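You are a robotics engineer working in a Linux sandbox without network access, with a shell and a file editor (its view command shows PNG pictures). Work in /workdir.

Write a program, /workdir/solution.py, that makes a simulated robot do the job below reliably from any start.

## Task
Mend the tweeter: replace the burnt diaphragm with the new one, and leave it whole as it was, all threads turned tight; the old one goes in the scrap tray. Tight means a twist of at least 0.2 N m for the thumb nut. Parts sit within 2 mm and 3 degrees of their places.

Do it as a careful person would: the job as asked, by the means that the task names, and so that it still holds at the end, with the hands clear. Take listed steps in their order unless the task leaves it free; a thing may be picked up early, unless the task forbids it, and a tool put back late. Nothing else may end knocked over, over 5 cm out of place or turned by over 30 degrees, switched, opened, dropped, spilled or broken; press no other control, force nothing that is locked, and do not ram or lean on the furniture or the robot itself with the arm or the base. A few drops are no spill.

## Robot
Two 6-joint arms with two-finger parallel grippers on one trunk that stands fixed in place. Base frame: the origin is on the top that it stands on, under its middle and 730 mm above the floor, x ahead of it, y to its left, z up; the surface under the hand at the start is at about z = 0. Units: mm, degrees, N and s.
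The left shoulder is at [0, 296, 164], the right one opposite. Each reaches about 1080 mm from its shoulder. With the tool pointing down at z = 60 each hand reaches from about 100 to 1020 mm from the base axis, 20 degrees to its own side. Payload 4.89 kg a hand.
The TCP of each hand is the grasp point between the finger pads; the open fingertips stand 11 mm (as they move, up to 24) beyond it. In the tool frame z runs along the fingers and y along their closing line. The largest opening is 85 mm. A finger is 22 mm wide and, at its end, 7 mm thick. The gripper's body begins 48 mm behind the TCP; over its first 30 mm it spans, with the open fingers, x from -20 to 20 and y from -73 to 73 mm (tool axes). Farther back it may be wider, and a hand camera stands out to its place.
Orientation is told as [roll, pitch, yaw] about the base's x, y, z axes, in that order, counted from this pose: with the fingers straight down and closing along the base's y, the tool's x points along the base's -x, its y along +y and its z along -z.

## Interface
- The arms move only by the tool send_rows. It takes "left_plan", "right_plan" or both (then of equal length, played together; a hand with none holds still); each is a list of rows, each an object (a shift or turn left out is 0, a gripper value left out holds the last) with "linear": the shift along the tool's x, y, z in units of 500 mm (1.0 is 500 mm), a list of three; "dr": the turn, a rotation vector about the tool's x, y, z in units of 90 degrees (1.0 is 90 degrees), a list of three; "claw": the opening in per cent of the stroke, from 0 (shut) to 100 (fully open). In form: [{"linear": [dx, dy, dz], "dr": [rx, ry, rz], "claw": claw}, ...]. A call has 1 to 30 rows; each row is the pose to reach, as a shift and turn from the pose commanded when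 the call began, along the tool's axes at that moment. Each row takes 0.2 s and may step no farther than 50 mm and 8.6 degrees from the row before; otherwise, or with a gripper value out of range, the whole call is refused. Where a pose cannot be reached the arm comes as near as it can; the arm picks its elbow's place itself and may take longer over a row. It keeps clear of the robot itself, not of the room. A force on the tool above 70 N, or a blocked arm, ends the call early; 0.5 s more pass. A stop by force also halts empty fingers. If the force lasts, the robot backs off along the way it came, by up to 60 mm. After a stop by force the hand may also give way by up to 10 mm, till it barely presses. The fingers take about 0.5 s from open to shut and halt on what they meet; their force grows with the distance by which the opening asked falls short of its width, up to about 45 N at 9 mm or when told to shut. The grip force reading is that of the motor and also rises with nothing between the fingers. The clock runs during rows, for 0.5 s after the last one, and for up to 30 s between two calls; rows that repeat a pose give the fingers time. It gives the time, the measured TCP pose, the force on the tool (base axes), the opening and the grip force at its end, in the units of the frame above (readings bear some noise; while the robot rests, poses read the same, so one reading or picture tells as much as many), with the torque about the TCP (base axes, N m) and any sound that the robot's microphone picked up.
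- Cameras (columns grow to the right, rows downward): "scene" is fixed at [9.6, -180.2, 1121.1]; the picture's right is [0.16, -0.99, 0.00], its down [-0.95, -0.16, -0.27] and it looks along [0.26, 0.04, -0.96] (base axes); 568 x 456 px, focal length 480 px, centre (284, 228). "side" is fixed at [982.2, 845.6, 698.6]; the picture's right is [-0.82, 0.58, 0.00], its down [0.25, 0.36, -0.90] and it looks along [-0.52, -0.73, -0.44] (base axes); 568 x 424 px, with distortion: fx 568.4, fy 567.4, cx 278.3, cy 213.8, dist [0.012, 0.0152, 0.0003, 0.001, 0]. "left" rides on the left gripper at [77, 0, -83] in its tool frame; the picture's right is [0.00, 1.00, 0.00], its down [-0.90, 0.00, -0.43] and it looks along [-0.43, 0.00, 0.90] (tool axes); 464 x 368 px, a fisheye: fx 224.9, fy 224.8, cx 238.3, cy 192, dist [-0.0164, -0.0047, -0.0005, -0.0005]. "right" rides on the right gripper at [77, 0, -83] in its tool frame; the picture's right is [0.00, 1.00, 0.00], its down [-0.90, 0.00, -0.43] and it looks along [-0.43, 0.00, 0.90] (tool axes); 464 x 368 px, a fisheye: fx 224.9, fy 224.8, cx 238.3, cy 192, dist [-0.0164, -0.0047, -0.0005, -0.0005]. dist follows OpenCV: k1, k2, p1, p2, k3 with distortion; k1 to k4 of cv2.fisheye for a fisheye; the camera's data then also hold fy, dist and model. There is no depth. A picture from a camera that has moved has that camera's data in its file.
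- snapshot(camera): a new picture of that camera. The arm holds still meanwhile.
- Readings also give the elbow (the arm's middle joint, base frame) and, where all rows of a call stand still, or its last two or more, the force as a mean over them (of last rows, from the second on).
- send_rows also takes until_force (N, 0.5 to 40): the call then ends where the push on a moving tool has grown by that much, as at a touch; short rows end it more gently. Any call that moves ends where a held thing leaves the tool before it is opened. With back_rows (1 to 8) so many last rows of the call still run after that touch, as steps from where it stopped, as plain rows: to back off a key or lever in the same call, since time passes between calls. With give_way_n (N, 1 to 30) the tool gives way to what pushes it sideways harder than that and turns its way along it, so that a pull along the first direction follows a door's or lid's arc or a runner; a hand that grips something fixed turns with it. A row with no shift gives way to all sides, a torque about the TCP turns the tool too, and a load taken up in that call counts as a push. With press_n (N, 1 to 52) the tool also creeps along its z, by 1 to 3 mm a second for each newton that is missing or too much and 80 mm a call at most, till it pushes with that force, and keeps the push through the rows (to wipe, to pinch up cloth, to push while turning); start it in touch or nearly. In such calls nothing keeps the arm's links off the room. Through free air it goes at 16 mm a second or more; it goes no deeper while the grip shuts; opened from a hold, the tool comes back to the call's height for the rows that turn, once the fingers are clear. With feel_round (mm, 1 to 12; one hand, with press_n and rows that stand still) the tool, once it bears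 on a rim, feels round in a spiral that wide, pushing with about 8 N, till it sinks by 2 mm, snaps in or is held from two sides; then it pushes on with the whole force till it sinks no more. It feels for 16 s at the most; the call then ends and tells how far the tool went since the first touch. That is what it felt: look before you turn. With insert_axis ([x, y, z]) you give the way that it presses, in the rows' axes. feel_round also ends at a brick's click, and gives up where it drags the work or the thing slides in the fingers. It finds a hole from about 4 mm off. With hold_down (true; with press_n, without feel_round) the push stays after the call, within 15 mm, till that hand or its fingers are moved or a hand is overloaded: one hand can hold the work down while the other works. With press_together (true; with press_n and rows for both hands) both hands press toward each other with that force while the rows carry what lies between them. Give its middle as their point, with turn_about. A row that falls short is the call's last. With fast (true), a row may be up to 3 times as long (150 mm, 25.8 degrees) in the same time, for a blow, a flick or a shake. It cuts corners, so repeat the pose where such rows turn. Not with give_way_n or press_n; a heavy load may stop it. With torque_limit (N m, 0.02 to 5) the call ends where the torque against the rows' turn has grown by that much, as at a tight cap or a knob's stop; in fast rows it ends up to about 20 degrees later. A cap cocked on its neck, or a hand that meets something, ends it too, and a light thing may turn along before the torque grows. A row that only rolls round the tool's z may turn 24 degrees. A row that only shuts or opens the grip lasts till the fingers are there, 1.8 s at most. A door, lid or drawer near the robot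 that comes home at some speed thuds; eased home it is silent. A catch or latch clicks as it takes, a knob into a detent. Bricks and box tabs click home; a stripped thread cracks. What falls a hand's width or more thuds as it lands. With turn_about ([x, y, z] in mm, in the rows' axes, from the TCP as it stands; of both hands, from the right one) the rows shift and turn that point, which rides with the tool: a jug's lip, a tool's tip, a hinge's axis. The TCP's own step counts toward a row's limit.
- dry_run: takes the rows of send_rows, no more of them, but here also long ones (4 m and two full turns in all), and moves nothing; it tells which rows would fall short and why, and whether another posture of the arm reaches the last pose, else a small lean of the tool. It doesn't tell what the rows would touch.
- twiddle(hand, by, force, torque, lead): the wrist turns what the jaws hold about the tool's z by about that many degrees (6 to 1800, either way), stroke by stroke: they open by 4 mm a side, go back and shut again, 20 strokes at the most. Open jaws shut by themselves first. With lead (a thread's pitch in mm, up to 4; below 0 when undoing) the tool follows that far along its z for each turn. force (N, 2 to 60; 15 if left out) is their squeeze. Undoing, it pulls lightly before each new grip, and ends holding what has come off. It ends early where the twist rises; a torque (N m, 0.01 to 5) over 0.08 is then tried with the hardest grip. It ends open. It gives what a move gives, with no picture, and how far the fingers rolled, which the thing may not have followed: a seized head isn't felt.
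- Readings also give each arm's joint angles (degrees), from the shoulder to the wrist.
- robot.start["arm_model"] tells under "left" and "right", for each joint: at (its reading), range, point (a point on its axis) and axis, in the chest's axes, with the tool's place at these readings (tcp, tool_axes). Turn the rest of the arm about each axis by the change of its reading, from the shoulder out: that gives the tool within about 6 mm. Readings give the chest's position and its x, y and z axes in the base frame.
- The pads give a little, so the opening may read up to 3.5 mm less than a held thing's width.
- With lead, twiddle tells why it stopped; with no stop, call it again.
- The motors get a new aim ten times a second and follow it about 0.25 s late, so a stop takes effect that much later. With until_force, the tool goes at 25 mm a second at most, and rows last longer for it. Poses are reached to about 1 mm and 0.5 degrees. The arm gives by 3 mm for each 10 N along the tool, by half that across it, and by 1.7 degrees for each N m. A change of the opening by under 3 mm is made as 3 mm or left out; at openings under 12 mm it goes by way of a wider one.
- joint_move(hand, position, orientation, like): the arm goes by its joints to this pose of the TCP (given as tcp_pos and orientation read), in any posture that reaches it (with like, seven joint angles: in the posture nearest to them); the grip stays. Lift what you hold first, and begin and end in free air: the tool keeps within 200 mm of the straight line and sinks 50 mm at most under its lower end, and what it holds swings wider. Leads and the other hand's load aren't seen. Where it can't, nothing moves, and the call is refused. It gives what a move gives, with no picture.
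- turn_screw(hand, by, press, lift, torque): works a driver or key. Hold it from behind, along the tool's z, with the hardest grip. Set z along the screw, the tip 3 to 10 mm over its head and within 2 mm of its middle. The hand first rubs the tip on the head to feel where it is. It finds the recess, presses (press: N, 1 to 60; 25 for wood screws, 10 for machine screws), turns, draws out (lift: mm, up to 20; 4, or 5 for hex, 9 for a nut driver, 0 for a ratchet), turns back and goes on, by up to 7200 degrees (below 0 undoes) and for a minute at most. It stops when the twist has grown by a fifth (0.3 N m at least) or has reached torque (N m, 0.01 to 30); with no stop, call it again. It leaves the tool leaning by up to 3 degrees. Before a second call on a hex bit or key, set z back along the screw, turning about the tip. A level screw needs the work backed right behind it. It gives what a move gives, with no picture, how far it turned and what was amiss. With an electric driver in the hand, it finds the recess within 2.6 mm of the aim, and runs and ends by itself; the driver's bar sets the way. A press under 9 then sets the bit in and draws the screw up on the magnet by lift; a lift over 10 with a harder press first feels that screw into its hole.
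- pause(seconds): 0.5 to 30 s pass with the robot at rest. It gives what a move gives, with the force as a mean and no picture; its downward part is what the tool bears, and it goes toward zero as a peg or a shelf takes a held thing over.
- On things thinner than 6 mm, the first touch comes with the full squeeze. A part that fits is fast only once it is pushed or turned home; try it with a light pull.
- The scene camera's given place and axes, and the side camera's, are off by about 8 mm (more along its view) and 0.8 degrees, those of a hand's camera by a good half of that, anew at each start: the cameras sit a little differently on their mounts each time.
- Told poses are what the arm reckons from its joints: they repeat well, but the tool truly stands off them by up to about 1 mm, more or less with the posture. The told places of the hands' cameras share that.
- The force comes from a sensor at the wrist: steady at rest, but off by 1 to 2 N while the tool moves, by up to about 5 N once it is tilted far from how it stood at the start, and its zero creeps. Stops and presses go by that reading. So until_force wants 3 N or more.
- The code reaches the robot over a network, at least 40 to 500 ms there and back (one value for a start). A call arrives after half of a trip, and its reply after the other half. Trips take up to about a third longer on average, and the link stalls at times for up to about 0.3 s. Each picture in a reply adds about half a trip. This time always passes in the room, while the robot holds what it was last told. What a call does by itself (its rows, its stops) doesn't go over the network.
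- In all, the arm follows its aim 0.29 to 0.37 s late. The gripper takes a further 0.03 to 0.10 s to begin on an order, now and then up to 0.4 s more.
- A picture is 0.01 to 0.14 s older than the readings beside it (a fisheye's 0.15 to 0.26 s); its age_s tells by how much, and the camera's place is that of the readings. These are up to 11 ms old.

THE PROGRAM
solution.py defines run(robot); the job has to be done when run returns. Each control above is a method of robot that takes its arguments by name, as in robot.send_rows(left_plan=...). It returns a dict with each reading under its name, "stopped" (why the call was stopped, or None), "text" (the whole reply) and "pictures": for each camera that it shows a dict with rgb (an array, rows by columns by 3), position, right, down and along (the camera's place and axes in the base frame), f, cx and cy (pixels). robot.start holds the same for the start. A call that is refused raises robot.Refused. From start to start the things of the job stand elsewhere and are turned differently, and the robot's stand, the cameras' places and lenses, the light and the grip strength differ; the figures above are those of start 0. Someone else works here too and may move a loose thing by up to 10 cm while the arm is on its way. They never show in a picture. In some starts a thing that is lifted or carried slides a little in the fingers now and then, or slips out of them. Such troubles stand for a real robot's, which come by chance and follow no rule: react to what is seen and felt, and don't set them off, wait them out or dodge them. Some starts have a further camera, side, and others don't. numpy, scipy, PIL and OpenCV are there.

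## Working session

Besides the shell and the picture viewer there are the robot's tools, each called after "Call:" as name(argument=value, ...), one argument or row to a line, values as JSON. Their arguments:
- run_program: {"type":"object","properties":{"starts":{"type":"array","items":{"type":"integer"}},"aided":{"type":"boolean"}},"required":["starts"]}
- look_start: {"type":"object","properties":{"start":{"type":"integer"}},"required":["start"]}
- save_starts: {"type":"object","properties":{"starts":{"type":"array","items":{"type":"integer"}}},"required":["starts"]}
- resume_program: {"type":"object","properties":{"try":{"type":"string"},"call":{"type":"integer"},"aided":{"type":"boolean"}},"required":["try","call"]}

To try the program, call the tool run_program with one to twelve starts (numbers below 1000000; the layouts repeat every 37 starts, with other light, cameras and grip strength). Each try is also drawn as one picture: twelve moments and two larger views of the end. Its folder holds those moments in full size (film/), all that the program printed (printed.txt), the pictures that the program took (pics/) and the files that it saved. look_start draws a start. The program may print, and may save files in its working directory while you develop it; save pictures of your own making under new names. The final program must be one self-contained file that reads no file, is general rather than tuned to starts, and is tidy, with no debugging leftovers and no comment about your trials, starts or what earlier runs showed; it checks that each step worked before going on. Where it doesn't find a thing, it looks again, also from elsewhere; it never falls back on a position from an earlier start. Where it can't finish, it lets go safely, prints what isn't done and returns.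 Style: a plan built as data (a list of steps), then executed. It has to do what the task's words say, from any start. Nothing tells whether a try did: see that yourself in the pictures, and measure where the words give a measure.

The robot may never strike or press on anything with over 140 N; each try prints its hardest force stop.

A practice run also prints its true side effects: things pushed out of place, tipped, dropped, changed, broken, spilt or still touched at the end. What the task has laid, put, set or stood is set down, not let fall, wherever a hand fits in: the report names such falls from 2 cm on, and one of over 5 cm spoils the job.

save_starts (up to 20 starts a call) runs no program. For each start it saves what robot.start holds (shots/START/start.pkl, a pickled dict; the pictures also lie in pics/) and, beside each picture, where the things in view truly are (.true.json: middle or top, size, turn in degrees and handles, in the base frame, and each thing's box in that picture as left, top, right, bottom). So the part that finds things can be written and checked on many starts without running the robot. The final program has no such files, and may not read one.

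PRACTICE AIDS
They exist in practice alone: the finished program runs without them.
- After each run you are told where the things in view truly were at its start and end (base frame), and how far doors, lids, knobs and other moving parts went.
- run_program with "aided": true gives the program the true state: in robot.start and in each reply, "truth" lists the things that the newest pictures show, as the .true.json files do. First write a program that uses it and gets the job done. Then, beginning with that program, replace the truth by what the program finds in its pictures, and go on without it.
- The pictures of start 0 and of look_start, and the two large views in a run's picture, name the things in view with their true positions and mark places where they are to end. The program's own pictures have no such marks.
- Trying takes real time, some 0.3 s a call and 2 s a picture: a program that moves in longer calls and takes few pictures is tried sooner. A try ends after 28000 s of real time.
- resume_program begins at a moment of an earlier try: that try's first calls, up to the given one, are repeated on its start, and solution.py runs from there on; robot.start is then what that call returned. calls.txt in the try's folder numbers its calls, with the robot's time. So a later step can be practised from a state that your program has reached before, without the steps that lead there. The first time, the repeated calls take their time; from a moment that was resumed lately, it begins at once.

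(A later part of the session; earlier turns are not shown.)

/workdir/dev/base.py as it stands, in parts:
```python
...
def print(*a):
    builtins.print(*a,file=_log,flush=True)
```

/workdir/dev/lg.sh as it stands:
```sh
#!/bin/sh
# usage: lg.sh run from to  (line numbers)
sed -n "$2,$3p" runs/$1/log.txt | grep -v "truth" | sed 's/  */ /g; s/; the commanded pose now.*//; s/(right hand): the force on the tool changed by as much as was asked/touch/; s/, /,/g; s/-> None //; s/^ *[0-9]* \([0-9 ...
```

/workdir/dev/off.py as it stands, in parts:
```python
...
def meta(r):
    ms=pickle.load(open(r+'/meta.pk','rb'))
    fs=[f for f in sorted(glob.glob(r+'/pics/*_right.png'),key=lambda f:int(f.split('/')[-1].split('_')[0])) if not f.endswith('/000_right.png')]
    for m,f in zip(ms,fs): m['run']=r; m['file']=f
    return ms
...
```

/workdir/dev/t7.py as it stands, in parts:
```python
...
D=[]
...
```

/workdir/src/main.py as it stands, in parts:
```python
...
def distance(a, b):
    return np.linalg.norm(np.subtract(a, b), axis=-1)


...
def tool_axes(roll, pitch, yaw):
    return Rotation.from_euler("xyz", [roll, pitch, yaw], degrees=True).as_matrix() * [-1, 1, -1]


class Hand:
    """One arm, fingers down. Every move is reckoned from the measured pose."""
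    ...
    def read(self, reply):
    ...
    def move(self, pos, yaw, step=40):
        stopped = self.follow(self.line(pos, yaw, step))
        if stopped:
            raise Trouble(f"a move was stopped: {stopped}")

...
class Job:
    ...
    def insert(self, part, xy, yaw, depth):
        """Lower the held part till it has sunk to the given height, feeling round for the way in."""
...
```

```bash
cd /workdir; dev/lg.sh 016_start1018 546 612 | grep -v "^[0-9]* grip" | grep -v "! stopped" ; echo ......;  dev/lg.sh 016_start1018 665 915 | grep -E "lower|=====|on_thread|twist_tight|TROUBLE|direction" | cut -c1-130; cat runs/016_start1018/printed.txt | tail -5; grep truth runs/016_start1018/log.txt | tail -1
```

```text
867 settle([ 226.22 -197.21],136.30,163.70,[-0.81 0. 44.3 ]) P[227.1,-197.4,136.0] O[0.0,-0.2,163.8] F[-1.3,0.3,0.1] T[-0.04,-0.19,0.04] w25.5 gf33
869 lower(126.30,1,3) -> True P[226.9,-197.5,133.1] O[0.0,-0.2,163.8] F[-0.9,0.1,1.0] T[0.02,-0.15,0.02] w25.5 gf33
877 settle([ 226.57 -197.82],136.30,163.70,[-0.81 0. 44.3 ]) P[227.6,-198.0,136.1] O[0.0,-0.2,163.8] F[-1.1,0.1,0.2] T[0.01,-0.16,0.03] w25.5 gf33
879 lower(126.30,1,3) -> True P[227.4,-198.0,132.9] O[0.0,0.3,163.8] F[-1.2,0.7,0.9] T[-0.07,-0.17,0.03] w25.5 gf33
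888 settle([ 227.27 -197.82],136.30,163.70,[-0.81 0. 44.3 ]) P[228.1,-198.9,135.7] O[0.1,0.2,163.8] F[-1.7,0.9,0.3] T[-0.11,-0.23,0.03] w25.5 gf33
890 lower(126.30,1,3) -> True P[228.3,-198.7,133.0] O[0.1,0.2,163.8] F[-0.9,0.5,1.2] T[-0.03,-0.13,0.03] w25.5 gf33
899 settle([ 228.32 -197.21],136.30,163.70,[-0.81 0. 44.3 ]) P[229.0,-198.0,137.0] O[0.1,-0.3,163.8] F[-0.9,0.8,0.0] T[-0.11,-0.14,0.04] w25.5 gf33
901 lower(126.30,1,3) -> True P[228.8,-197.9,133.2] O[-0.4,0.2,163.8] F[-1.1,0.5,0.9] T[-0.07,-0.15,0.04] w25.5 gf33
907 settle([ 228.13 -196.51],136.30,163.70,[-0.81 0. 44.3 ]) P[228.8,-196.7,136.8] O[0.1,0.2,163.8] F[-1.2,1.0,0.6] T[-0.12,-0.17,0.04] w25.5 gf33
909 lower(126.30,1,3) -> True P[228.8,-196.8,133.2] O[0.1,0.2,163.8] F[-1.2,0.7,0.6] T[-0.08,-0.17,0.03] w25.5 gf33
918 settle([ 227.62 -196. ],136.30,163.70,[-0.81 0. 44.3 ]) P[228.3,-196.1,135.5] O[0.2,0.2,163.8] F[-1.2,0.6,0.3] T[-0.07,-0.18,0.03] w25.5 gf33
920 lower(126.30,1,3) -> True P[228.4,-195.8,133.0] O[0.2,0.3,163.8] F[-1.1,0.6,1.1] T[-0.08,-0.19,0.05] w25.5 gf33
924 settle([ 226.92 -195.81],136.30,163.70,[-0.81 0. 44.3 ]) P[227.8,-196.0,136.4] O[0.1,-0.3,163.8] F[-0.9,0.5,0.1] T[-0.07,-0.14,0.03] w25.5 gf33
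926 lower(126.30,1,3) -> True P[227.5,-196.0,133.3] O[0.1,0.2,163.8] F[-1.0,0.5,1.0] T[-0.07,-0.12,0.04] w25.5 gf33
934 settle([ 226.22 -196. ],136.30,163.70,[-0.81 0. 44.3 ]) P[226.8,-196.0,136.0] O[0.1,0.2,163.9] F[-1.3,0.7,0.4] T[-0.07,-0.2,0.03] w25.5 gf33
936 lower(126.30,1,3) -> True P[226.3,-196.1,129.5] O[0.1,0.2,163.9] F[-1.5,0.4,1.0] T[-0.06,-0.14,0.04] w25.5 gf33
937 lower(126.30,0.70,3) -> True P[226.3,-196.1,129.5] O[0.0,-0.1,163.8] F[-1.4,0.6,1.4] T[-0.05,-0.08,0.01] w25.5 gf33
941 roll(-140.80,128.65) -> False P[226.3,-195.9,128.5] O[-0.2,0.3,-141.0] F[-4.7,2.1,1.4] T[-0.11,-0.16,0.06] w25.5 gf33
942 roll(-141.00,130.70) -> False P[226.3,-195.9,128.5] O[-0.2,0.3,-141.2] F[-2.7,2.9,-4.1] T[-0.14,-0.19,0.01] w25.5 gf32
943 rest() P[226.4,-196.0,128.5] O[-0.2,0.3,-141.2] F[-2.98,3.27,-4.43] T[-0.13,-0.16,0.05] w25.5 gf33
944 roll(-141.20,128.50) -> False P[226.5,-196.0,128.5] O[-0.2,0.2,-141.2] F[-2.9,3.15,-4.67] T[-0.24,-0.24,0.01] w25.5 gf33
944 on_thread(-0.22) -> True P[226.5,-196.0,128.5] O[-0.2,0.2,-141.2] F[-2.9,3.15,-4.67] T[-0.24,-0.24,0.01] w25.5 gf33
949 roll(163.70,128.65) -> False P[226.9,-196.2,130.9] O[-0.3,-0.2,163.9] F[-1.1,1.2,0.4] T[-0.18,-0.15,0.01] w35.6 gf0
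953 roll(-140.80,130.15) -> False P[226.9,-196.0,130.3] O[-0.1,0.3,-140.5] F[-1.4,0.3,0.5] T[-0.13,-0.16,0.05] w26.0 gf31
958 roll(163.70,127.81) -> False P[227.1,-195.5,128.2] O[-0.1,-0.1,163.5] F[-1.0,0.9,0.8] T[-0.13,-0.17,0.03] w35.6 gf0
962 roll(-140.80,127.36) -> False P[226.8,-195.9,127.2] O[-0.1,0.1,-140.6] F[-1.4,0.6,0.5] T[-0.12,-0.2,0.05] w25.5 gf33
967 roll(163.70,126.96) -> False P[226.9,-195.6,127.1] O[-0.1,-0.1,163.8] F[-0.8,0.6,0.8] T[-0.08,-0.12,0.01] w35.2 gf0
972 roll(-140.80,126.35) -> False P[226.7,-195.8,126.5] O[-0.2,0.2,-140.8] F[-1.3,1.0,0.7] T[-0.18,-0.37,0.07] w26.0 gf31
976 roll(163.70,126.12) -> False P[226.9,-195.7,125.6] O[-0.2,-0.4,164.0] F[-0.8,0.8,0.8] T[-0.11,-0.13,0.03] w35.6 gf0
981 roll(-140.80,124.75) -> False P[226.6,-195.8,124.7] O[-0.1,0.3,-141.0] F[-1.7,1.8,0.2] T[-0.26,-0.33,0.04] w25.5 gf32
985 roll(163.70,125.27) -> False P[227.1,-196.0,125.3] O[-0.2,-0.4,164.1] F[-1.1,0.9,0.5] T[-0.11,-0.14,0.03] w35.2 gf0
990 roll(-140.80,124.55) -> False P[226.9,-195.8,124.7] O[-0.2,0.3,-140.4] F[-1.0,0.1,0.9] T[-0.07,-0.13,0.07] w26.0 gf31
994 roll(163.70,124.43) -> False P[227.1,-195.5,125.2] O[0.0,-0.3,163.8] F[-1.1,0.7,0.6] T[-0.08,-0.17,0.02] w35.6 gf0
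999 roll(-140.80,124.35) -> False P[226.7,-195.9,124.3] O[-0.2,0.2,-141.0] F[-1.6,0.2,0.7] T[-0.05,-0.23,0.1] w25.5 gf33
1004 roll(163.70,123.58) -> False P[227.1,-195.7,122.9] O[-0.1,-0.5,163.8] F[-0.9,0.6,1.1] T[-0.09,-0.13,0.04] w35.2 gf0
1006 roll(-140.80,122.05) -> True P[226.8,-196.1,122.9] O[-0.1,-0.5,134.4] F[-0.1,1.3,0.2] T[-0.11,-0.02,-0.1] w25.5 gf30
1008 roll(163.70,123.50) -> False P[226.9,-196.0,123.7] O[0.0,-0.5,163.5] F[-1.3,1.1,0.7] T[-0.15,-0.2,0.03] w35.6 gf0
1008 twist_tight(nut 1,-140.80)
1009 rest() P[226.9,-196.0,123.8] O[-0.1,-0.5,163.3] F[-1.07,0.95,0.66] T[-0.17,-0.15,0.05] w35.6 gf0
1011 roll(161.30,123.90) -> False P[227.0,-195.9,123.9] O[-0.1,-0.5,162.0] F[-0.8,0.7,0.8] T[-0.05,-0.22,0.19] w26.0 gf31
1012 roll(160.00,123.90) -> False P[227.0,-195.9,123.9] O[-0.1,-0.5,159.8] F[-0.9,0.0,1.3] T[-0.09,-0.07,0.2] w26.0 gf31
......
1113 lower(126.80,1,3) -> True P[151.6,-220.3,133.2] O[-0.3,-0.1,164.1] F[-1.7,1.0,0.8] T[-0.11,-0.09,0.04] w25.5 gf31
1124 lower(126.80,1,3) -> True P[150.9,-220.5,130.4] O[-0.2,-0.3,164.1] F[-3.9,1.1,2.0] T[-0.13,-0.12,0.04] w25.5 gf30
1126 lower(126.80,0.70,3) -> True P[150.8,-220.5,130.4] O[-0.2,-0.2,164.1] F[-1.3,0.9,1.2] T[-0.12,-0.16,0.05] w25.5 gf31
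1132 on_thread(0.13) -> True P[150.6,-220.3,129.2] O[0.0,0.1,-140.7] F[-3.12,3.01,-3.82] T[0.03,-0.07,0.05] w25.5 gf30
1199 twist_tight(nut 2,-140.60)
1211 ===== refit nut 3 middle [ 196.28 -230.31] studs 47.555748412238984
1231 lower(44,3,5) -> False P[340.3,-152.9,43.9] O[-0.3,0.0,-0.1] F[-1.1,0.6,1.1] T[-0.06,-0.17,0.05] w39.1 gf0
1238 nut_direction 48.41
1253 lower(126.00,1,3) -> True P[209.8,-274.2,129.3] O[0.0,-0.2,-14.3] F[-1.7,1.0,1.4] T[-0.13,-0.15,0.03] w26.0 gf31
1254 lower(126.00,0.70,3) -> True P[209.9,-274.3,129.3] O[0.0,0.2,-14.3] F[-1.3,1.3,1.4] T[-0.16,-0.25,0.04] w26.0 gf31
1260 on_thread(0.68) -> True P[209.6,-274.3,128.9] O[-0.3,-0.5,-156.7] F[-3.1,2.6,-3.6] T[-0.14,-0.17,0.06] w26.0 gf31
1367 twist_tight(nut 3,-156.40)
1387 ===== check_tight nut 1 middle [ 196.58 -230.55] studs 47.555748412238984
1389 nut_direction 48.04
1405 lower(123,3,5) -> False P[227.6,-196.9,122.7] O[0.2,0.0,29.6] F[-1.3,0.4,1.6] T[-0.04,-0.19,0.04] w39.6 gf0
1405 twist_tight(nut 1,-145.90)
1419 ===== check_tight nut 2 middle [ 196.48 -230.91] studs 47.555748412238984
1420 nut_direction 47.54
1436 lower(123,3,5) -> False P[152.4,-221.2,122.2] O[-0.4,-0.1,29.8] F[-1.2,0.3,1.8] T[-0.02,-0.2,0.03] w39.1 gf0
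1436 twist_tight(nut 2,-145.70)
1453 ===== check_tight nut 3 middle [ 196.91 -230.96] studs 47.555748412238984
1454 nut_direction 47.43
1470 lower(123,3,5) -> False P[211.7,-274.9,123.6] O[-0.4,-0.4,-28.5] F[-1.5,0.7,1.5] T[-0.09,-0.23,0.05] w39.1 gf0
1470 twist_tight(nut 3,-145.50)
1487 ===== withdraw middle [ 197.36 -231.42] studs 47.555748412238984
 933 1454.7  3255        truth magne[196,-231,45]/-163/0 diaph[196,-231,59]/-102/0 cover[197,-231,73]/-163/0 nut[210,-275,96]/-98/0 nut[227,-197,96]/-131/0 nut[151,-221,96]/-132/0 burnt[204,175,15]/-149/0
```

```bash
cd /workdir; cat runs/016_start1006/printed.txt | tail -12; ls runs/016_start1006; cat > dev/t9.py <<'E'
import sys; sys.path.insert(0,'dev')
from off import *
N={'cover':'back cover','ring':'clamp ring','burnt diaphragm':'burnt diaphragm','new diaphragm':'diaphragm'}
for r in sorted(glob.glob('runs/%s_*'%sys.argv[1])):
    o=[];last=None
    for m in meta(r):
        if not m['held'] or not m['truth']: continue
        ts=[t for t in m['truth'] if t['name']==N.get(m['held'],'thumb nut')]
        if not ts: continue
        t=min(ts,key=lambda t:distance(t['centre'],m['pos']))
        d=m['axes'].T@(np.array(t['centre'])-m['pos'])
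        if m['step']!=last: o.append('| '+m['step'][7:]); last=m['step']
        o.append('(%.0f,%.0f,%.0f)/%d'%(*d,t['tilt']))
    print(r[9:],' '.join(o))
E
python3 dev/t9.py 016
```

```text
Stopped: the fingers don't have the nut 2.
Not done: take off nut 2; take off nut 3; take off the cover; take out the ring; put the burnt diaphragm in the scrap tray; fit the new diaphragm; put the ring back; put the cover back; screw on nut 1; screw on nut 2; screw on nut 3; check that nut 1 is tight; check that nut 2 is tight; check that nut 3 is tight; take the hand away.
calls.txt
film
film.png
log.txt
meta.pk
pics
printed.txt
solution.py
start1003 | nut 1 (0,-0,27)/0 (0,0,28)/1 | nut 2 (-1,0,26)/0 (-0,0,26)/0 | nut 3 (-1,0,27)/0 (-1,-0,27)/0 | cover (0,-0,33)/0 (1,-0,33)/0 (-0,-0,33)/0
start1006 | nut 1 (0,-0,27)/0 (-0,0,27)/0 | nut 2 (0,-0,26)/2 (-1,-0,30)/2
start1008 | nut 1 (-1,-1,26)/0 (-1,1,26)/0 | nut 2 (0,-0,27)/0 (0,-0,27)/0 | nut 3 (-1,-0,28)/1 (-1,1,27)/0 | cover (-1,0,32)/0 (-0,0,33)/1 (-1,0,32)/0
start1011 | nut 1 (-1,-0,27)/0 (-0,0,26)/0 | nut 2 (-0,-0,27)/0 (0,0,27)/0 | nut 3 (-0,-0,26)/1 (-0,0,27)/0 | cover (1,0,32)/0 (1,0,32)/0 (1,1,32)/0
start1016 | nut 1 (-1,-0,27)/1 (-1,0,27)/1 | nut 2 (-1,0,27)/0 (-2,0,26)/0 | nut 3 (1,-0,27)/0 (-0,-0,27)/0
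start1018 | nut 1 (-0,0,27)/1 (0,-0,27)/0 | nut 2 (-0,0,27)/0 (-0,0,27)/0 | nut 3 (0,-1,27)/1 (-0,-0,28)/1 | cover (1,-0,32)/0 (1,0,31)/1 (1,0,32)/1 | ring (1,0,15)/0 (1,-0,16)/0 (0,-1,15)/0 | urnt diaphragm (1,-0,15)/0 (1,-0,15)/1 (1,-0,14)/0 (1,-1,15)/1 | ew diaphragm (0,-0,15)/0 (0,-1,14)/0 (1,-0,14)/0 | ing (0,-1,15)/0 (1,-0,15)/0 (0,-1,15)/1 | over (1,-1,32)/0 (-0,-1,33)/0 (0,-0,32)/0 | ut 1 (0,-0,27)/1 (0,0,27)/1 (-0,0,28)/1 (0,0,27)/1 | ut 2 (-0,0,28)/0 (-0,-0,28)/0 (0,-0,28)/1 (1,-0,28)/0 | ut 3 (0,-0,27)/1 (1,-0,27)/1 (1,0,27)/1 (0,1,27)/1
start1022 | nut 1 (0,1,28)/0 (0,-0,28)/0 | nut 2 (-0,0,27)/0 (-0,-0,27)/0 | nut 3 (0,0,27)/0 (-0,-0,27)/0 | cover (0,-1,32)/0 (0,-1,32)/0 (0,0,32)/0
start1026 | nut 1 (-1,0,26)/0 (-1,-0,27)/0 | nut 2 (-0,0,28)/0 (-0,0,28)/0 | nut 3 (1,0,26)/0 (0,0,26)/0 | cover (0,-0,32)/0 (0,-0,33)/0 (0,-0,32)/0
start1030 | nut 1 (1,-0,27)/1 (-1,0,31)/0 | nut 2 (0,-1,26)/0 (-1,-0,26)/0 | nut 3 (1,0,27)/0 (-1,0,27)/0 | cover (0,-1,32)/0 (0,-1,32)/0 (1,-0,32)/0
start1031 | nut 1 (1,-1,27)/0 (-0,-0,27)/0 | nut 2 (1,-1,28)/0 (-0,1,29)/0 | nut 3 (0,0,27)/0 (-0,-0,27)/0 | cover (-1,1,32)/0 (-0,1,32)/0 (-1,-0,32)/0
start1035 | nut 1 (-0,0,27)/0 (-2,1,27)/0 | nut 2 (0,-0,27)/0 (-1,0,27)/1 | nut 3 (1,-0,27)/0 (-0,-0,27)/0 | cover (1,0,32)/0 (1,1,32)/0 (0,0,32)/0
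start999 | nut 1 (0,1,27)/0 (1,0,27)/0 | nut 2 (1,0,27)/0 (1,0,28)/0 | nut 3 (0,0,26)/0 (1,-0,27)/0 | cover (-0,-0,33)/0 (-1,0,33)/1 (-1,0,32)/0
```

```bash
cd /workdir; for r in runs/016_*; do echo -n "${r#runs/016_} "; grep -A8 "set_down(" $r/log.txt | grep "lower(.*True" | sed 's/.*lower(\([0-9.]*\),.*P\[[^,]*, [^,]*, \([0-9.]*\)\].*/\1>\2/' | tr '\n' ' '; echo; done
cat > dev/x1.py <<'E'

def run(robot):
    h = Hand(robot, 'right'); f = open('log.txt', 'w')
    h.move([250, -250, 200], 0); h.move([250, -250, 190], 0)
    def step(lin=(0,0,0), dr=(0,0,0), n=1):
        rows = [{"linear": (tool_axes(0,0,0).T @ np.array(lin) / 500).tolist(), "dr": (tool_axes(0,0,0).T @ np.array(dr) / 90).tolist()}] * n
        r = robot.send_rows(right_plan=rows); h.read(r)
        return np.r_[np.array(r['right_tcp_pos']) - [250, -250, 190], r['right_orientation']], r['right_joint angles']
    for name, lin, dr in (('zero', (0,0,0), (0,0,0)), ('x', (.3,0,0), (0,0,0)), ('y', (0,.3,0), (0,0,0)), ('z', (0,0,.4), (0,0,0)), ('pitch', (0,0,0), (0,.1,0))):
        print(name, file=f)
        for s in ([1]*3 if name == 'zero' else [1]*8 + [-1]*12 + [1]*4):
            p, j = step(np.array(lin)*s, np.array(dr)*s)
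            print('%+d' % s, ' '.join('%5.1f' % v for v in p), '|', ' '.join('%6.1f' % v for v in j), file=f, flush=True)
E
cat src/main.py dev/x1.py > solution.py
```

```text
start1003 38>44.6 38>43.3 38>43.9 51.50>58.0 
start1006 38>43.8 
start1008 38>42.6 38>44.0 38>44.0 51.20>57.2 
start1011 38>43.4 38>44.3 38>44.2 51.10>57.1 
start1016 38>44.0 38>43.3 
start1018 38>44.0 38>44.1 38>44.6 51.00>57.3 16.30>22.6 23.70>30.7 
start1022 38>44.7 38>43.9 38>44.0 51.40>57.2 
start1026 38>43.7 38>44.8 38>42.6 51.30>57.4 
start1030 38>47.9 38>43.4 38>44.1 51.30>57.5 
start1031 38>44.5 38>46.5 38>44.1 50.90>56.8 
start1035 38>43.9 38>43.7 38>44.2 50.90>61.4 
start999 38>44.6 38>44.4 38>43.7 51.50>57.2 
```

Call:
run_program(
  starts=[0],
)

```text
start 0: the program ran to its end; ended at 99 s after 101 calls; force stops 0; side effects: none; picture: runs/017_start0/film.png
truly, at the start (base frame, mm): tweeter magnet middle [210.0, -111.0, 45.0], turned -108.0 degrees; diaphragm middle [395.0, 188.0, 15.0], turned -91.0 degrees; back cover middle [210.0, -111.0, 73.0], turned -108.0 degrees; thumb nut middle [253.0, -126.0, 96.0], turned -108.0 degrees; thumb nut middle [200.0, -66.0, 96.0], turned -108.0 degrees; thumb nut middle [175.0, -142.0, 96.0], turned -108.0 degrees; scrap top [216.0, 189.0, 4.0], turned -53.0 degrees; tweeter leaflet middle [594.0, 27.0, 133.0], turned -89.0 degrees; white spares tray middle [395.0, 188.0, 8.0], turned -91.0 degrees; duster middle [411.0, -269.0, 17.0], its own corners [[500.0, -216.0, 1.0], [453.0, -267.0, 1.0], [425.0, -354.0, 2.0], [423.0, -280.0, 47.0]], 30% lying open; red band t-shirt middle [268.0, -488.0, 27.0], its own corners (two of the hem, then the upper outer ends) [[188.0, -450.0, 2.0], [296.0, -590.0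, 2.0], [317.0, -529.0, 25.0], [260.0, -394.0, 1.0]], the middle of its top edge [347.0, -509.0, 2.0], 21% lying open
truly, at the end (base frame, mm): tweeter magnet middle [210.0, -111.0, 45.0], turned -108.0 degrees; diaphragm middle [395.0, 188.0, 15.0], turned -91.0 degrees; back cover middle [210.0, -111.0, 73.0], turned -108.0 degrees; thumb nut middle [253.0, -126.0, 96.0], turned -108.0 degrees; thumb nut middle [200.0, -66.0, 96.0], turned -108.0 degrees; thumb nut middle [175.0, -142.0, 96.0], turned -108.0 degrees; scrap top [216.0, 189.0, 4.0], turned -53.0 degrees; duster middle [411.0, -269.0, 17.0], its own corners [[500.0, -216.0, 1.0], [453.0, -267.0, 1.0], [425.0, -354.0, 2.0], [423.0, -280.0, 47.0]], 30% lying open; tweeter leaflet middle [594.0, 27.0, 133.0], turned -89.0 degrees; red band t-shirt middle [268.0, -488.0, 27.0], its own corners (two of the hem, then the upper outer ends) [[188.0, -450.0, 2.0], [296.0, -590.0, 2.0], [317.0, -529.0, 25.0], [260.0, -394.0, 1.0]], the middle of its top edge [347.0, -509.0, 2.0], 21% lying open; white spares tray middle [395.0, 188.0, 8.0], turned -91.0 degrees
```

```bash
cd /workdir; cat runs/017_start0/log.txt | sed 's/  */ /g'
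```

```text
zero
+1 0.2 0.4 0.3 0.0 0.0 0.0 | 10.1 -39.5 0.0 138.2 98.8 90.0 10.1
+1 0.2 0.4 0.3 0.0 0.0 0.0 | 10.1 -39.5 0.0 138.2 98.8 90.0 10.1
+1 0.2 0.4 0.3 0.0 0.0 0.0 | 10.1 -39.5 0.0 138.2 98.8 90.0 10.1
x
+1 0.2 0.4 0.3 0.0 0.0 0.0 | 10.1 -39.5 0.0 138.2 98.8 90.0 10.1
+1 0.2 0.4 0.3 0.0 0.0 0.0 | 10.1 -39.5 0.0 138.2 98.8 90.0 10.1
+1 0.2 0.4 0.3 0.0 0.0 0.0 | 10.1 -39.5 0.0 138.2 98.8 90.0 10.1
+1 1.4 -0.4 0.3 0.0 0.0 0.0 | 9.9 -39.4 0.0 138.2 98.8 90.0 9.9
+1 1.3 -0.4 0.3 0.0 0.0 0.0 | 9.9 -39.4 0.0 138.2 98.8 90.0 9.9
+1 1.3 -0.4 0.3 0.0 0.0 0.0 | 9.9 -39.4 0.0 138.2 98.8 90.0 9.9
+1 2.2 -0.3 0.3 0.0 0.0 0.0 | 9.9 -39.2 0.0 138.2 99.0 90.0 9.9
+1 2.2 -0.3 0.2 0.0 0.0 0.0 | 9.9 -39.2 0.0 138.2 99.0 90.0 9.9
-1 2.2 -0.3 0.2 0.0 0.0 0.0 | 9.9 -39.2 0.0 138.2 99.0 90.0 9.9
-1 2.2 -0.3 0.2 0.0 0.0 0.0 | 9.9 -39.2 0.0 138.2 99.0 90.0 9.9
-1 1.3 -0.5 0.2 0.0 0.0 0.0 | 9.9 -39.4 0.0 138.2 98.8 90.0 9.9
-1 1.3 -0.5 0.2 0.0 0.0 0.0 | 9.9 -39.4 0.0 138.2 98.8 90.0 9.9
-1 1.3 -0.5 0.2 0.0 0.0 0.0 | 9.9 -39.4 0.0 138.2 98.8 90.0 9.9
-1 0.4 0.3 0.1 0.0 0.0 0.0 | 10.1 -39.5 0.0 138.3 98.8 90.0 10.1
-1 0.5 0.2 0.1 0.0 0.0 0.0 | 10.1 -39.4 0.0 138.3 98.8 90.0 10.1
-1 0.5 0.2 0.2 0.0 0.0 0.0 | 10.1 -39.4 0.0 138.3 98.8 90.0 10.1
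-1 -0.3 0.1 0.1 0.0 0.0 0.0 | 10.1 -39.6 0.0 138.3 98.7 90.0 10.1
-1 -0.3 0.1 0.1 0.0 0.0 0.0 | 10.1 -39.6 0.0 138.3 98.7 90.0 10.1
-1 -0.3 0.1 0.1 0.0 0.0 0.0 | 10.1 -39.6 0.0 138.3 98.7 90.0 10.1
-1 -1.5 -0.2 0.1 0.0 0.0 0.0 | 10.1 -39.8 0.0 138.4 98.6 90.0 10.1
+1 -1.6 -0.2 0.1 0.0 0.0 0.0 | 10.1 -39.8 0.0 138.4 98.6 90.0 10.1
+1 -0.7 -0.1 0.7 0.0 0.0 0.0 | 10.1 -39.7 0.0 138.2 98.5 90.0 10.1
+1 -0.7 -0.1 0.8 0.0 0.0 0.0 | 10.1 -39.7 0.0 138.3 98.5 90.0 10.1
+1 -0.1 0.0 0.3 0.0 0.0 0.0 | 10.1 -39.5 0.0 138.2 98.7 90.0 10.1
y
+1 -0.2 -0.1 0.3 0.0 0.0 0.0 | 10.1 -39.6 0.0 138.2 98.7 90.0 10.1
+1 -0.2 0.0 0.3 0.0 0.0 0.0 | 10.1 -39.6 0.0 138.2 98.7 90.0 10.1
+1 -0.4 1.0 0.4 0.0 0.0 0.0 | 10.4 -39.4 0.0 138.2 98.8 90.0 10.3
+1 -0.4 1.0 0.4 0.0 0.0 0.0 | 10.3 -39.4 0.0 138.2 98.8 90.0 10.3
+1 -0.4 1.0 0.4 0.0 0.0 0.0 | 10.3 -39.4 0.0 138.2 98.8 90.0 10.3
+1 -0.4 2.1 0.6 0.0 0.0 0.0 | 10.6 -39.3 0.0 138.2 98.9 90.0 10.6
+1 -0.4 2.1 0.5 0.0 0.0 0.0 | 10.6 -39.3 0.0 138.2 98.8 90.0 10.6
+1 -0.4 2.1 0.5 0.0 0.0 0.0 | 10.6 -39.3 0.0 138.2 98.8 90.0 10.6
-1 -0.4 2.1 0.5 0.0 0.0 0.0 | 10.6 -39.3 0.0 138.2 98.8 90.0 10.6
-1 -0.4 2.1 0.5 0.0 0.0 0.0 | 10.6 -39.3 0.0 138.2 98.8 90.0 10.6
-1 -0.2 1.0 0.4 0.1 0.0 0.0 | 10.3 -39.4 0.0 138.2 98.8 89.9 10.3
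-1 -0.2 1.0 0.4 0.0 0.0 0.0 | 10.3 -39.4 0.0 138.2 98.8 90.0 10.3
-1 -0.2 1.0 0.4 0.0 0.0 0.0 | 10.3 -39.4 0.0 138.2 98.8 90.0 10.3
-1 -0.2 1.0 0.4 0.0 0.0 0.0 | 10.3 -39.4 0.0 138.2 98.8 90.0 10.3
-1 -0.1 0.0 0.4 0.0 0.0 0.0 | 10.1 -39.6 0.0 138.3 98.7 90.0 10.1
-1 -0.1 0.1 0.5 0.0 0.0 0.0 | 10.1 -39.6 0.0 138.3 98.7 90.0 10.1
-1 -0.1 0.1 0.5 0.0 0.0 0.0 | 10.1 -39.6 0.0 138.3 98.7 90.0 10.1
-1 0.3 -0.9 0.3 0.1 0.0 0.0 | 9.8 -39.7 0.0 138.3 98.6 89.9 9.8
-1 0.3 -0.9 0.3 0.0 0.0 0.0 | 9.8 -39.7 0.0 138.3 98.6 90.0 9.8
-1 0.3 -0.9 0.3 0.0 0.0 0.0 | 9.8 -39.7 0.0 138.3 98.6 90.0 9.8
+1 0.3 -0.9 0.3 0.0 0.0 0.0 | 9.8 -39.7 0.0 138.3 98.6 90.0 9.8
+1 0.3 -0.9 0.3 0.0 0.0 0.0 | 9.8 -39.7 0.0 138.3 98.6 90.0 9.8
+1 0.3 -0.9 0.3 0.0 0.0 0.0 | 9.8 -39.7 0.0 138.3 98.6 90.0 9.8
+1 0.0 0.2 0.1 0.0 0.0 0.0 | 10.1 -39.6 0.0 138.3 98.7 90.0 10.1
z
+1 -0.2 0.1 1.3 0.0 0.0 0.0 | 10.1 -39.6 0.0 138.1 98.5 90.0 10.1
+1 -0.2 0.1 1.0 0.0 0.0 0.0 | 10.1 -39.6 0.0 138.2 98.6 90.0 10.1
+1 0.0 0.0 1.9 0.0 0.0 0.0 | 10.1 -39.6 0.0 138.0 98.4 90.0 10.1
+1 -0.1 0.0 1.9 0.0 0.0 0.0 | 10.1 -39.6 0.0 138.0 98.4 90.0 10.1
+1 -0.1 0.0 1.9 0.0 0.0 0.0 | 10.1 -39.6 0.0 138.0 98.4 90.0 10.1
+1 -0.2 0.2 2.9 0.0 0.0 0.0 | 10.1 -39.6 0.0 137.9 98.3 90.0 10.1
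+1 -0.2 0.2 2.8 0.0 0.0 0.0 | 10.1 -39.6 0.0 137.9 98.3 90.0 10.1
+1 0.0 0.3 3.8 0.0 0.0 0.0 | 10.1 -39.7 0.0 137.8 98.1 90.0 10.1
-1 -0.1 0.3 3.7 0.0 0.0 0.0 | 10.1 -39.7 0.0 137.8 98.1 90.0 10.1
-1 0.0 0.2 2.6 0.0 0.0 0.0 | 10.1 -39.6 0.0 137.9 98.3 90.0 10.1
-1 0.0 0.2 2.7 0.0 0.0 0.0 | 10.1 -39.6 0.0 137.9 98.3 90.0 10.1
-1 -0.2 0.2 1.8 0.0 0.0 0.0 | 10.1 -39.6 0.0 138.1 98.5 90.0 10.1
-1 -0.1 0.2 1.8 0.0 0.0 0.0 | 10.1 -39.6 0.0 138.1 98.5 90.0 10.1
-1 -0.2 0.2 1.8 0.0 0.0 0.0 | 10.1 -39.6 0.0 138.1 98.5 90.0 10.1
-1 0.0 0.1 0.8 0.0 0.0 0.0 | 10.1 -39.6 0.0 138.2 98.6 90.0 10.1
-1 0.0 0.1 0.8 0.0 0.0 0.0 | 10.1 -39.6 0.0 138.2 98.6 90.0 10.1
-1 0.1 0.1 0.7 0.0 0.0 0.0 | 10.1 -39.6 0.0 138.2 98.7 90.0 10.1
-1 -0.1 0.1 -0.3 0.0 0.0 0.0 | 10.1 -39.6 0.0 138.3 98.8 90.0 10.1
-1 -0.2 0.1 -1.2 0.0 0.0 0.0 | 10.1 -39.5 0.0 138.5 98.9 90.0 10.1
-1 -0.2 0.0 -1.0 0.0 0.0 0.0 | 10.1 -39.5 0.0 138.4 98.9 90.0 10.1
+1 -0.2 0.0 -1.0 0.0 0.0 0.0 | 10.1 -39.5 0.0 138.4 98.9 90.0 10.1
+1 -0.2 0.0 -1.0 0.0 0.0 0.0 | 10.1 -39.5 0.0 138.4 98.9 90.0 10.1
+1 0.0 -0.2 0.2 0.0 0.0 0.0 | 10.1 -39.6 0.0 138.3 98.7 90.0 10.1
+1 0.0 -0.2 0.2 0.0 0.0 0.0 | 10.1 -39.6 0.0 138.3 98.7 90.0 10.1
pitch
+1 0.0 -0.2 0.2 0.0 0.0 0.0 | 10.1 -39.6 0.0 138.3 98.7 90.0 10.1
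+1 0.0 -0.2 0.2 0.0 0.0 0.0 | 10.1 -39.6 0.0 138.3 98.7 90.0 10.1
+1 0.0 -0.2 0.2 0.0 0.0 0.0 | 10.1 -39.6 0.0 138.3 98.7 90.0 10.1
+1 0.1 -0.1 0.2 0.0 0.5 0.0 | 10.1 -39.2 0.0 138.0 98.4 89.9 10.1
+1 0.1 -0.1 0.1 0.0 0.5 0.0 | 10.1 -39.2 0.0 138.0 98.4 90.0 10.1
+1 0.1 -0.1 0.2 0.0 0.5 0.0 | 10.1 -39.2 0.0 138.0 98.4 89.9 10.1
+1 0.1 -0.1 0.2 0.0 0.5 0.0 | 10.1 -39.2 0.0 138.0 98.4 90.0 10.1
+1 0.1 -0.1 0.2 0.0 0.5 0.0 | 10.1 -39.2 0.0 138.0 98.4 90.0 10.1
-1 0.1 -0.1 0.1 0.0 0.5 0.0 | 10.1 -39.2 0.0 138.0 98.4 90.0 10.1
-1 0.1 -0.1 0.2 0.0 0.5 0.0 | 10.1 -39.2 0.0 138.0 98.4 90.0 10.1
-1 0.1 -0.1 0.2 0.0 0.5 0.0 | 10.1 -39.2 0.0 138.0 98.4 90.0 10.1
-1 0.1 -0.1 0.1 0.0 0.5 0.0 | 10.1 -39.2 0.0 138.0 98.4 90.0 10.1
-1 0.1 -0.1 0.2 0.0 0.5 0.0 | 10.1 -39.2 0.0 138.0 98.4 89.9 10.1
-1 0.0 -0.2 0.1 0.0 0.0 0.0 | 10.1 -39.6 0.0 138.3 98.7 90.0 10.1
-1 0.0 -0.2 0.1 0.0 0.0 0.0 | 10.1 -39.6 0.0 138.3 98.7 90.0 10.1
-1 0.0 -0.2 0.1 0.0 0.0 0.0 | 10.1 -39.6 0.0 138.3 98.7 90.0 10.1
-1 0.0 -0.2 0.1 0.0 0.0 0.0 | 10.1 -39.6 0.0 138.3 98.7 90.0 10.1
-1 0.0 -0.2 0.1 0.0 0.0 0.0 | 10.1 -39.6 0.0 138.3 98.7 90.0 10.1
-1 -0.1 -0.2 0.2 0.1 -0.5 0.0 | 10.1 -40.0 0.0 138.6 99.1 90.0 10.1
-1 -0.1 -0.2 0.1 0.1 -0.5 0.0 | 10.1 -40.0 0.0 138.6 99.1 90.0 10.1
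+1 -0.1 -0.2 0.1 0.1 -0.5 0.0 | 10.1 -40.0 0.0 138.6 99.1 90.0 10.1
+1 -0.1 -0.2 0.1 0.1 -0.5 0.0 | 10.1 -40.0 0.0 138.6 99.1 90.0 10.1
+1 0.0 -0.2 0.7 0.0 0.0 0.0 | 10.1 -39.6 0.0 138.2 98.6 90.0 10.1
+1 0.0 -0.2 0.7 0.0 0.0 0.0 | 10.1 -39.6 0.0 138.2 98.6 90.0 10.1
```

```bash
cd /workdir; cat > dev/x2.py <<'E'

import pickle
def run(robot):
    h = Hand(robot, 'right'); D = []
    h.move([250, -250, 200], 30); h.move([250, -250, 190], 30)
    rng = np.random.default_rng(0)
    def step(tag, lin=(0,0,0), dr=(0,0,0), n=2, **kw):
        rows = [{"linear": (np.array(lin) / 500).tolist(), "dr": (np.array(dr) / 90).tolist()}] * n
        r = robot.send_rows(right_plan=rows, **kw); h.read(r)
        D.append((tag, np.array(lin, float), np.array(dr, float), r['right_tcp_pos'], r['right_orientation'], r['right_joint angles'], r['time']))
    step('zero')
    c = np.zeros(3)
    for i in range(40):
        t = rng.uniform(-5, 5, 3); step('rand', t - c); c = t
    for i in range(20):
        t = rng.uniform(-5, 5, 3); step('rand5', t - c, n=6); c = t
    for i in range(6):
        for s in (1, -1): step('int', (5 * s, 0, 0))
    for i in range(6):
        for s in (1, -1): step('intz', (0, 0, 7 * s))
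    for i in range(12): step('frac', (0.25, 0, 4 * (-1) ** i))
    for i in range(12): step('yaw', dr=(0, 0, 0.2))
    for i in range(6):
        for s in (1, -1): step('bigyaw', dr=(0, 0, 7.3 * s))
    pickle.dump(D, open('D.pk', 'wb'))
E
cat src/main.py dev/x2.py > solution.py
```

```text
(no output)
```

Call:
run_program(
  starts=[0],
)

```text
start 0: the program ran to its end; ended at 160 s after 123 calls; force stops 0; side effects: none; picture: runs/018_start0/film.png
truly, at the start (base frame, mm): tweeter magnet middle [210.0, -111.0, 45.0], turned -108.0 degrees; diaphragm middle [395.0, 188.0, 15.0], turned -91.0 degrees; back cover middle [210.0, -111.0, 73.0], turned -108.0 degrees; thumb nut middle [253.0, -126.0, 96.0], turned -108.0 degrees; thumb nut middle [200.0, -66.0, 96.0], turned -108.0 degrees; thumb nut middle [175.0, -142.0, 96.0], turned -108.0 degrees; scrap top [216.0, 189.0, 4.0], turned -53.0 degrees; tweeter leaflet middle [594.0, 27.0, 133.0], turned -89.0 degrees; white spares tray middle [395.0, 188.0, 8.0], turned -91.0 degrees; duster middle [411.0, -269.0, 17.0], its own corners [[500.0, -216.0, 1.0], [453.0, -267.0, 1.0], [425.0, -354.0, 2.0], [423.0, -280.0, 47.0]], 30% lying open; red band t-shirt middle [268.0, -488.0, 27.0], its own corners (two of the hem, then the upper outer ends) [[188.0, -450.0, 2.0], [296.0, -590.0, 2.0], [317.0, -529.0, 25.0], [260.0, -394.0, 1.0]], the middle of its top edge [347.0, -509.0, 2.0], 21% lying open
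truly, at the end (base frame, mm): tweeter magnet middle [210.0, -111.0, 45.0], turned -108.0 degrees; diaphragm middle [395.0, 188.0, 15.0], turned -91.0 degrees; back cover middle [210.0, -111.0, 73.0], turned -108.0 degrees; thumb nut middle [253.0, -126.0, 96.0], turned -108.0 degrees; thumb nut middle [200.0, -66.0, 96.0], turned -108.0 degrees; thumb nut middle [175.0, -142.0, 96.0], turned -108.0 degrees; scrap top [216.0, 189.0, 4.0], turned -53.0 degrees; duster middle [411.0, -269.0, 17.0], its own corners [[500.0, -216.0, 1.0], [453.0, -267.0, 1.0], [425.0, -354.0, 2.0], [423.0, -280.0, 47.0]], 30% lying open; tweeter leaflet middle [594.0, 27.0, 133.0], turned -89.0 degrees; red band t-shirt middle [268.0, -488.0, 27.0], its own corners (two of the hem, then the upper outer ends) [[188.0, -450.0, 2.0], [296.0, -590.0, 2.0], [317.0, -529.0, 25.0], [260.0, -394.0, 1.0]], the middle of its top edge [347.0, -509.0, 2.0], 21% lying open; white spares tray middle [395.0, 188.0, 8.0], turned -91.0 degrees
```

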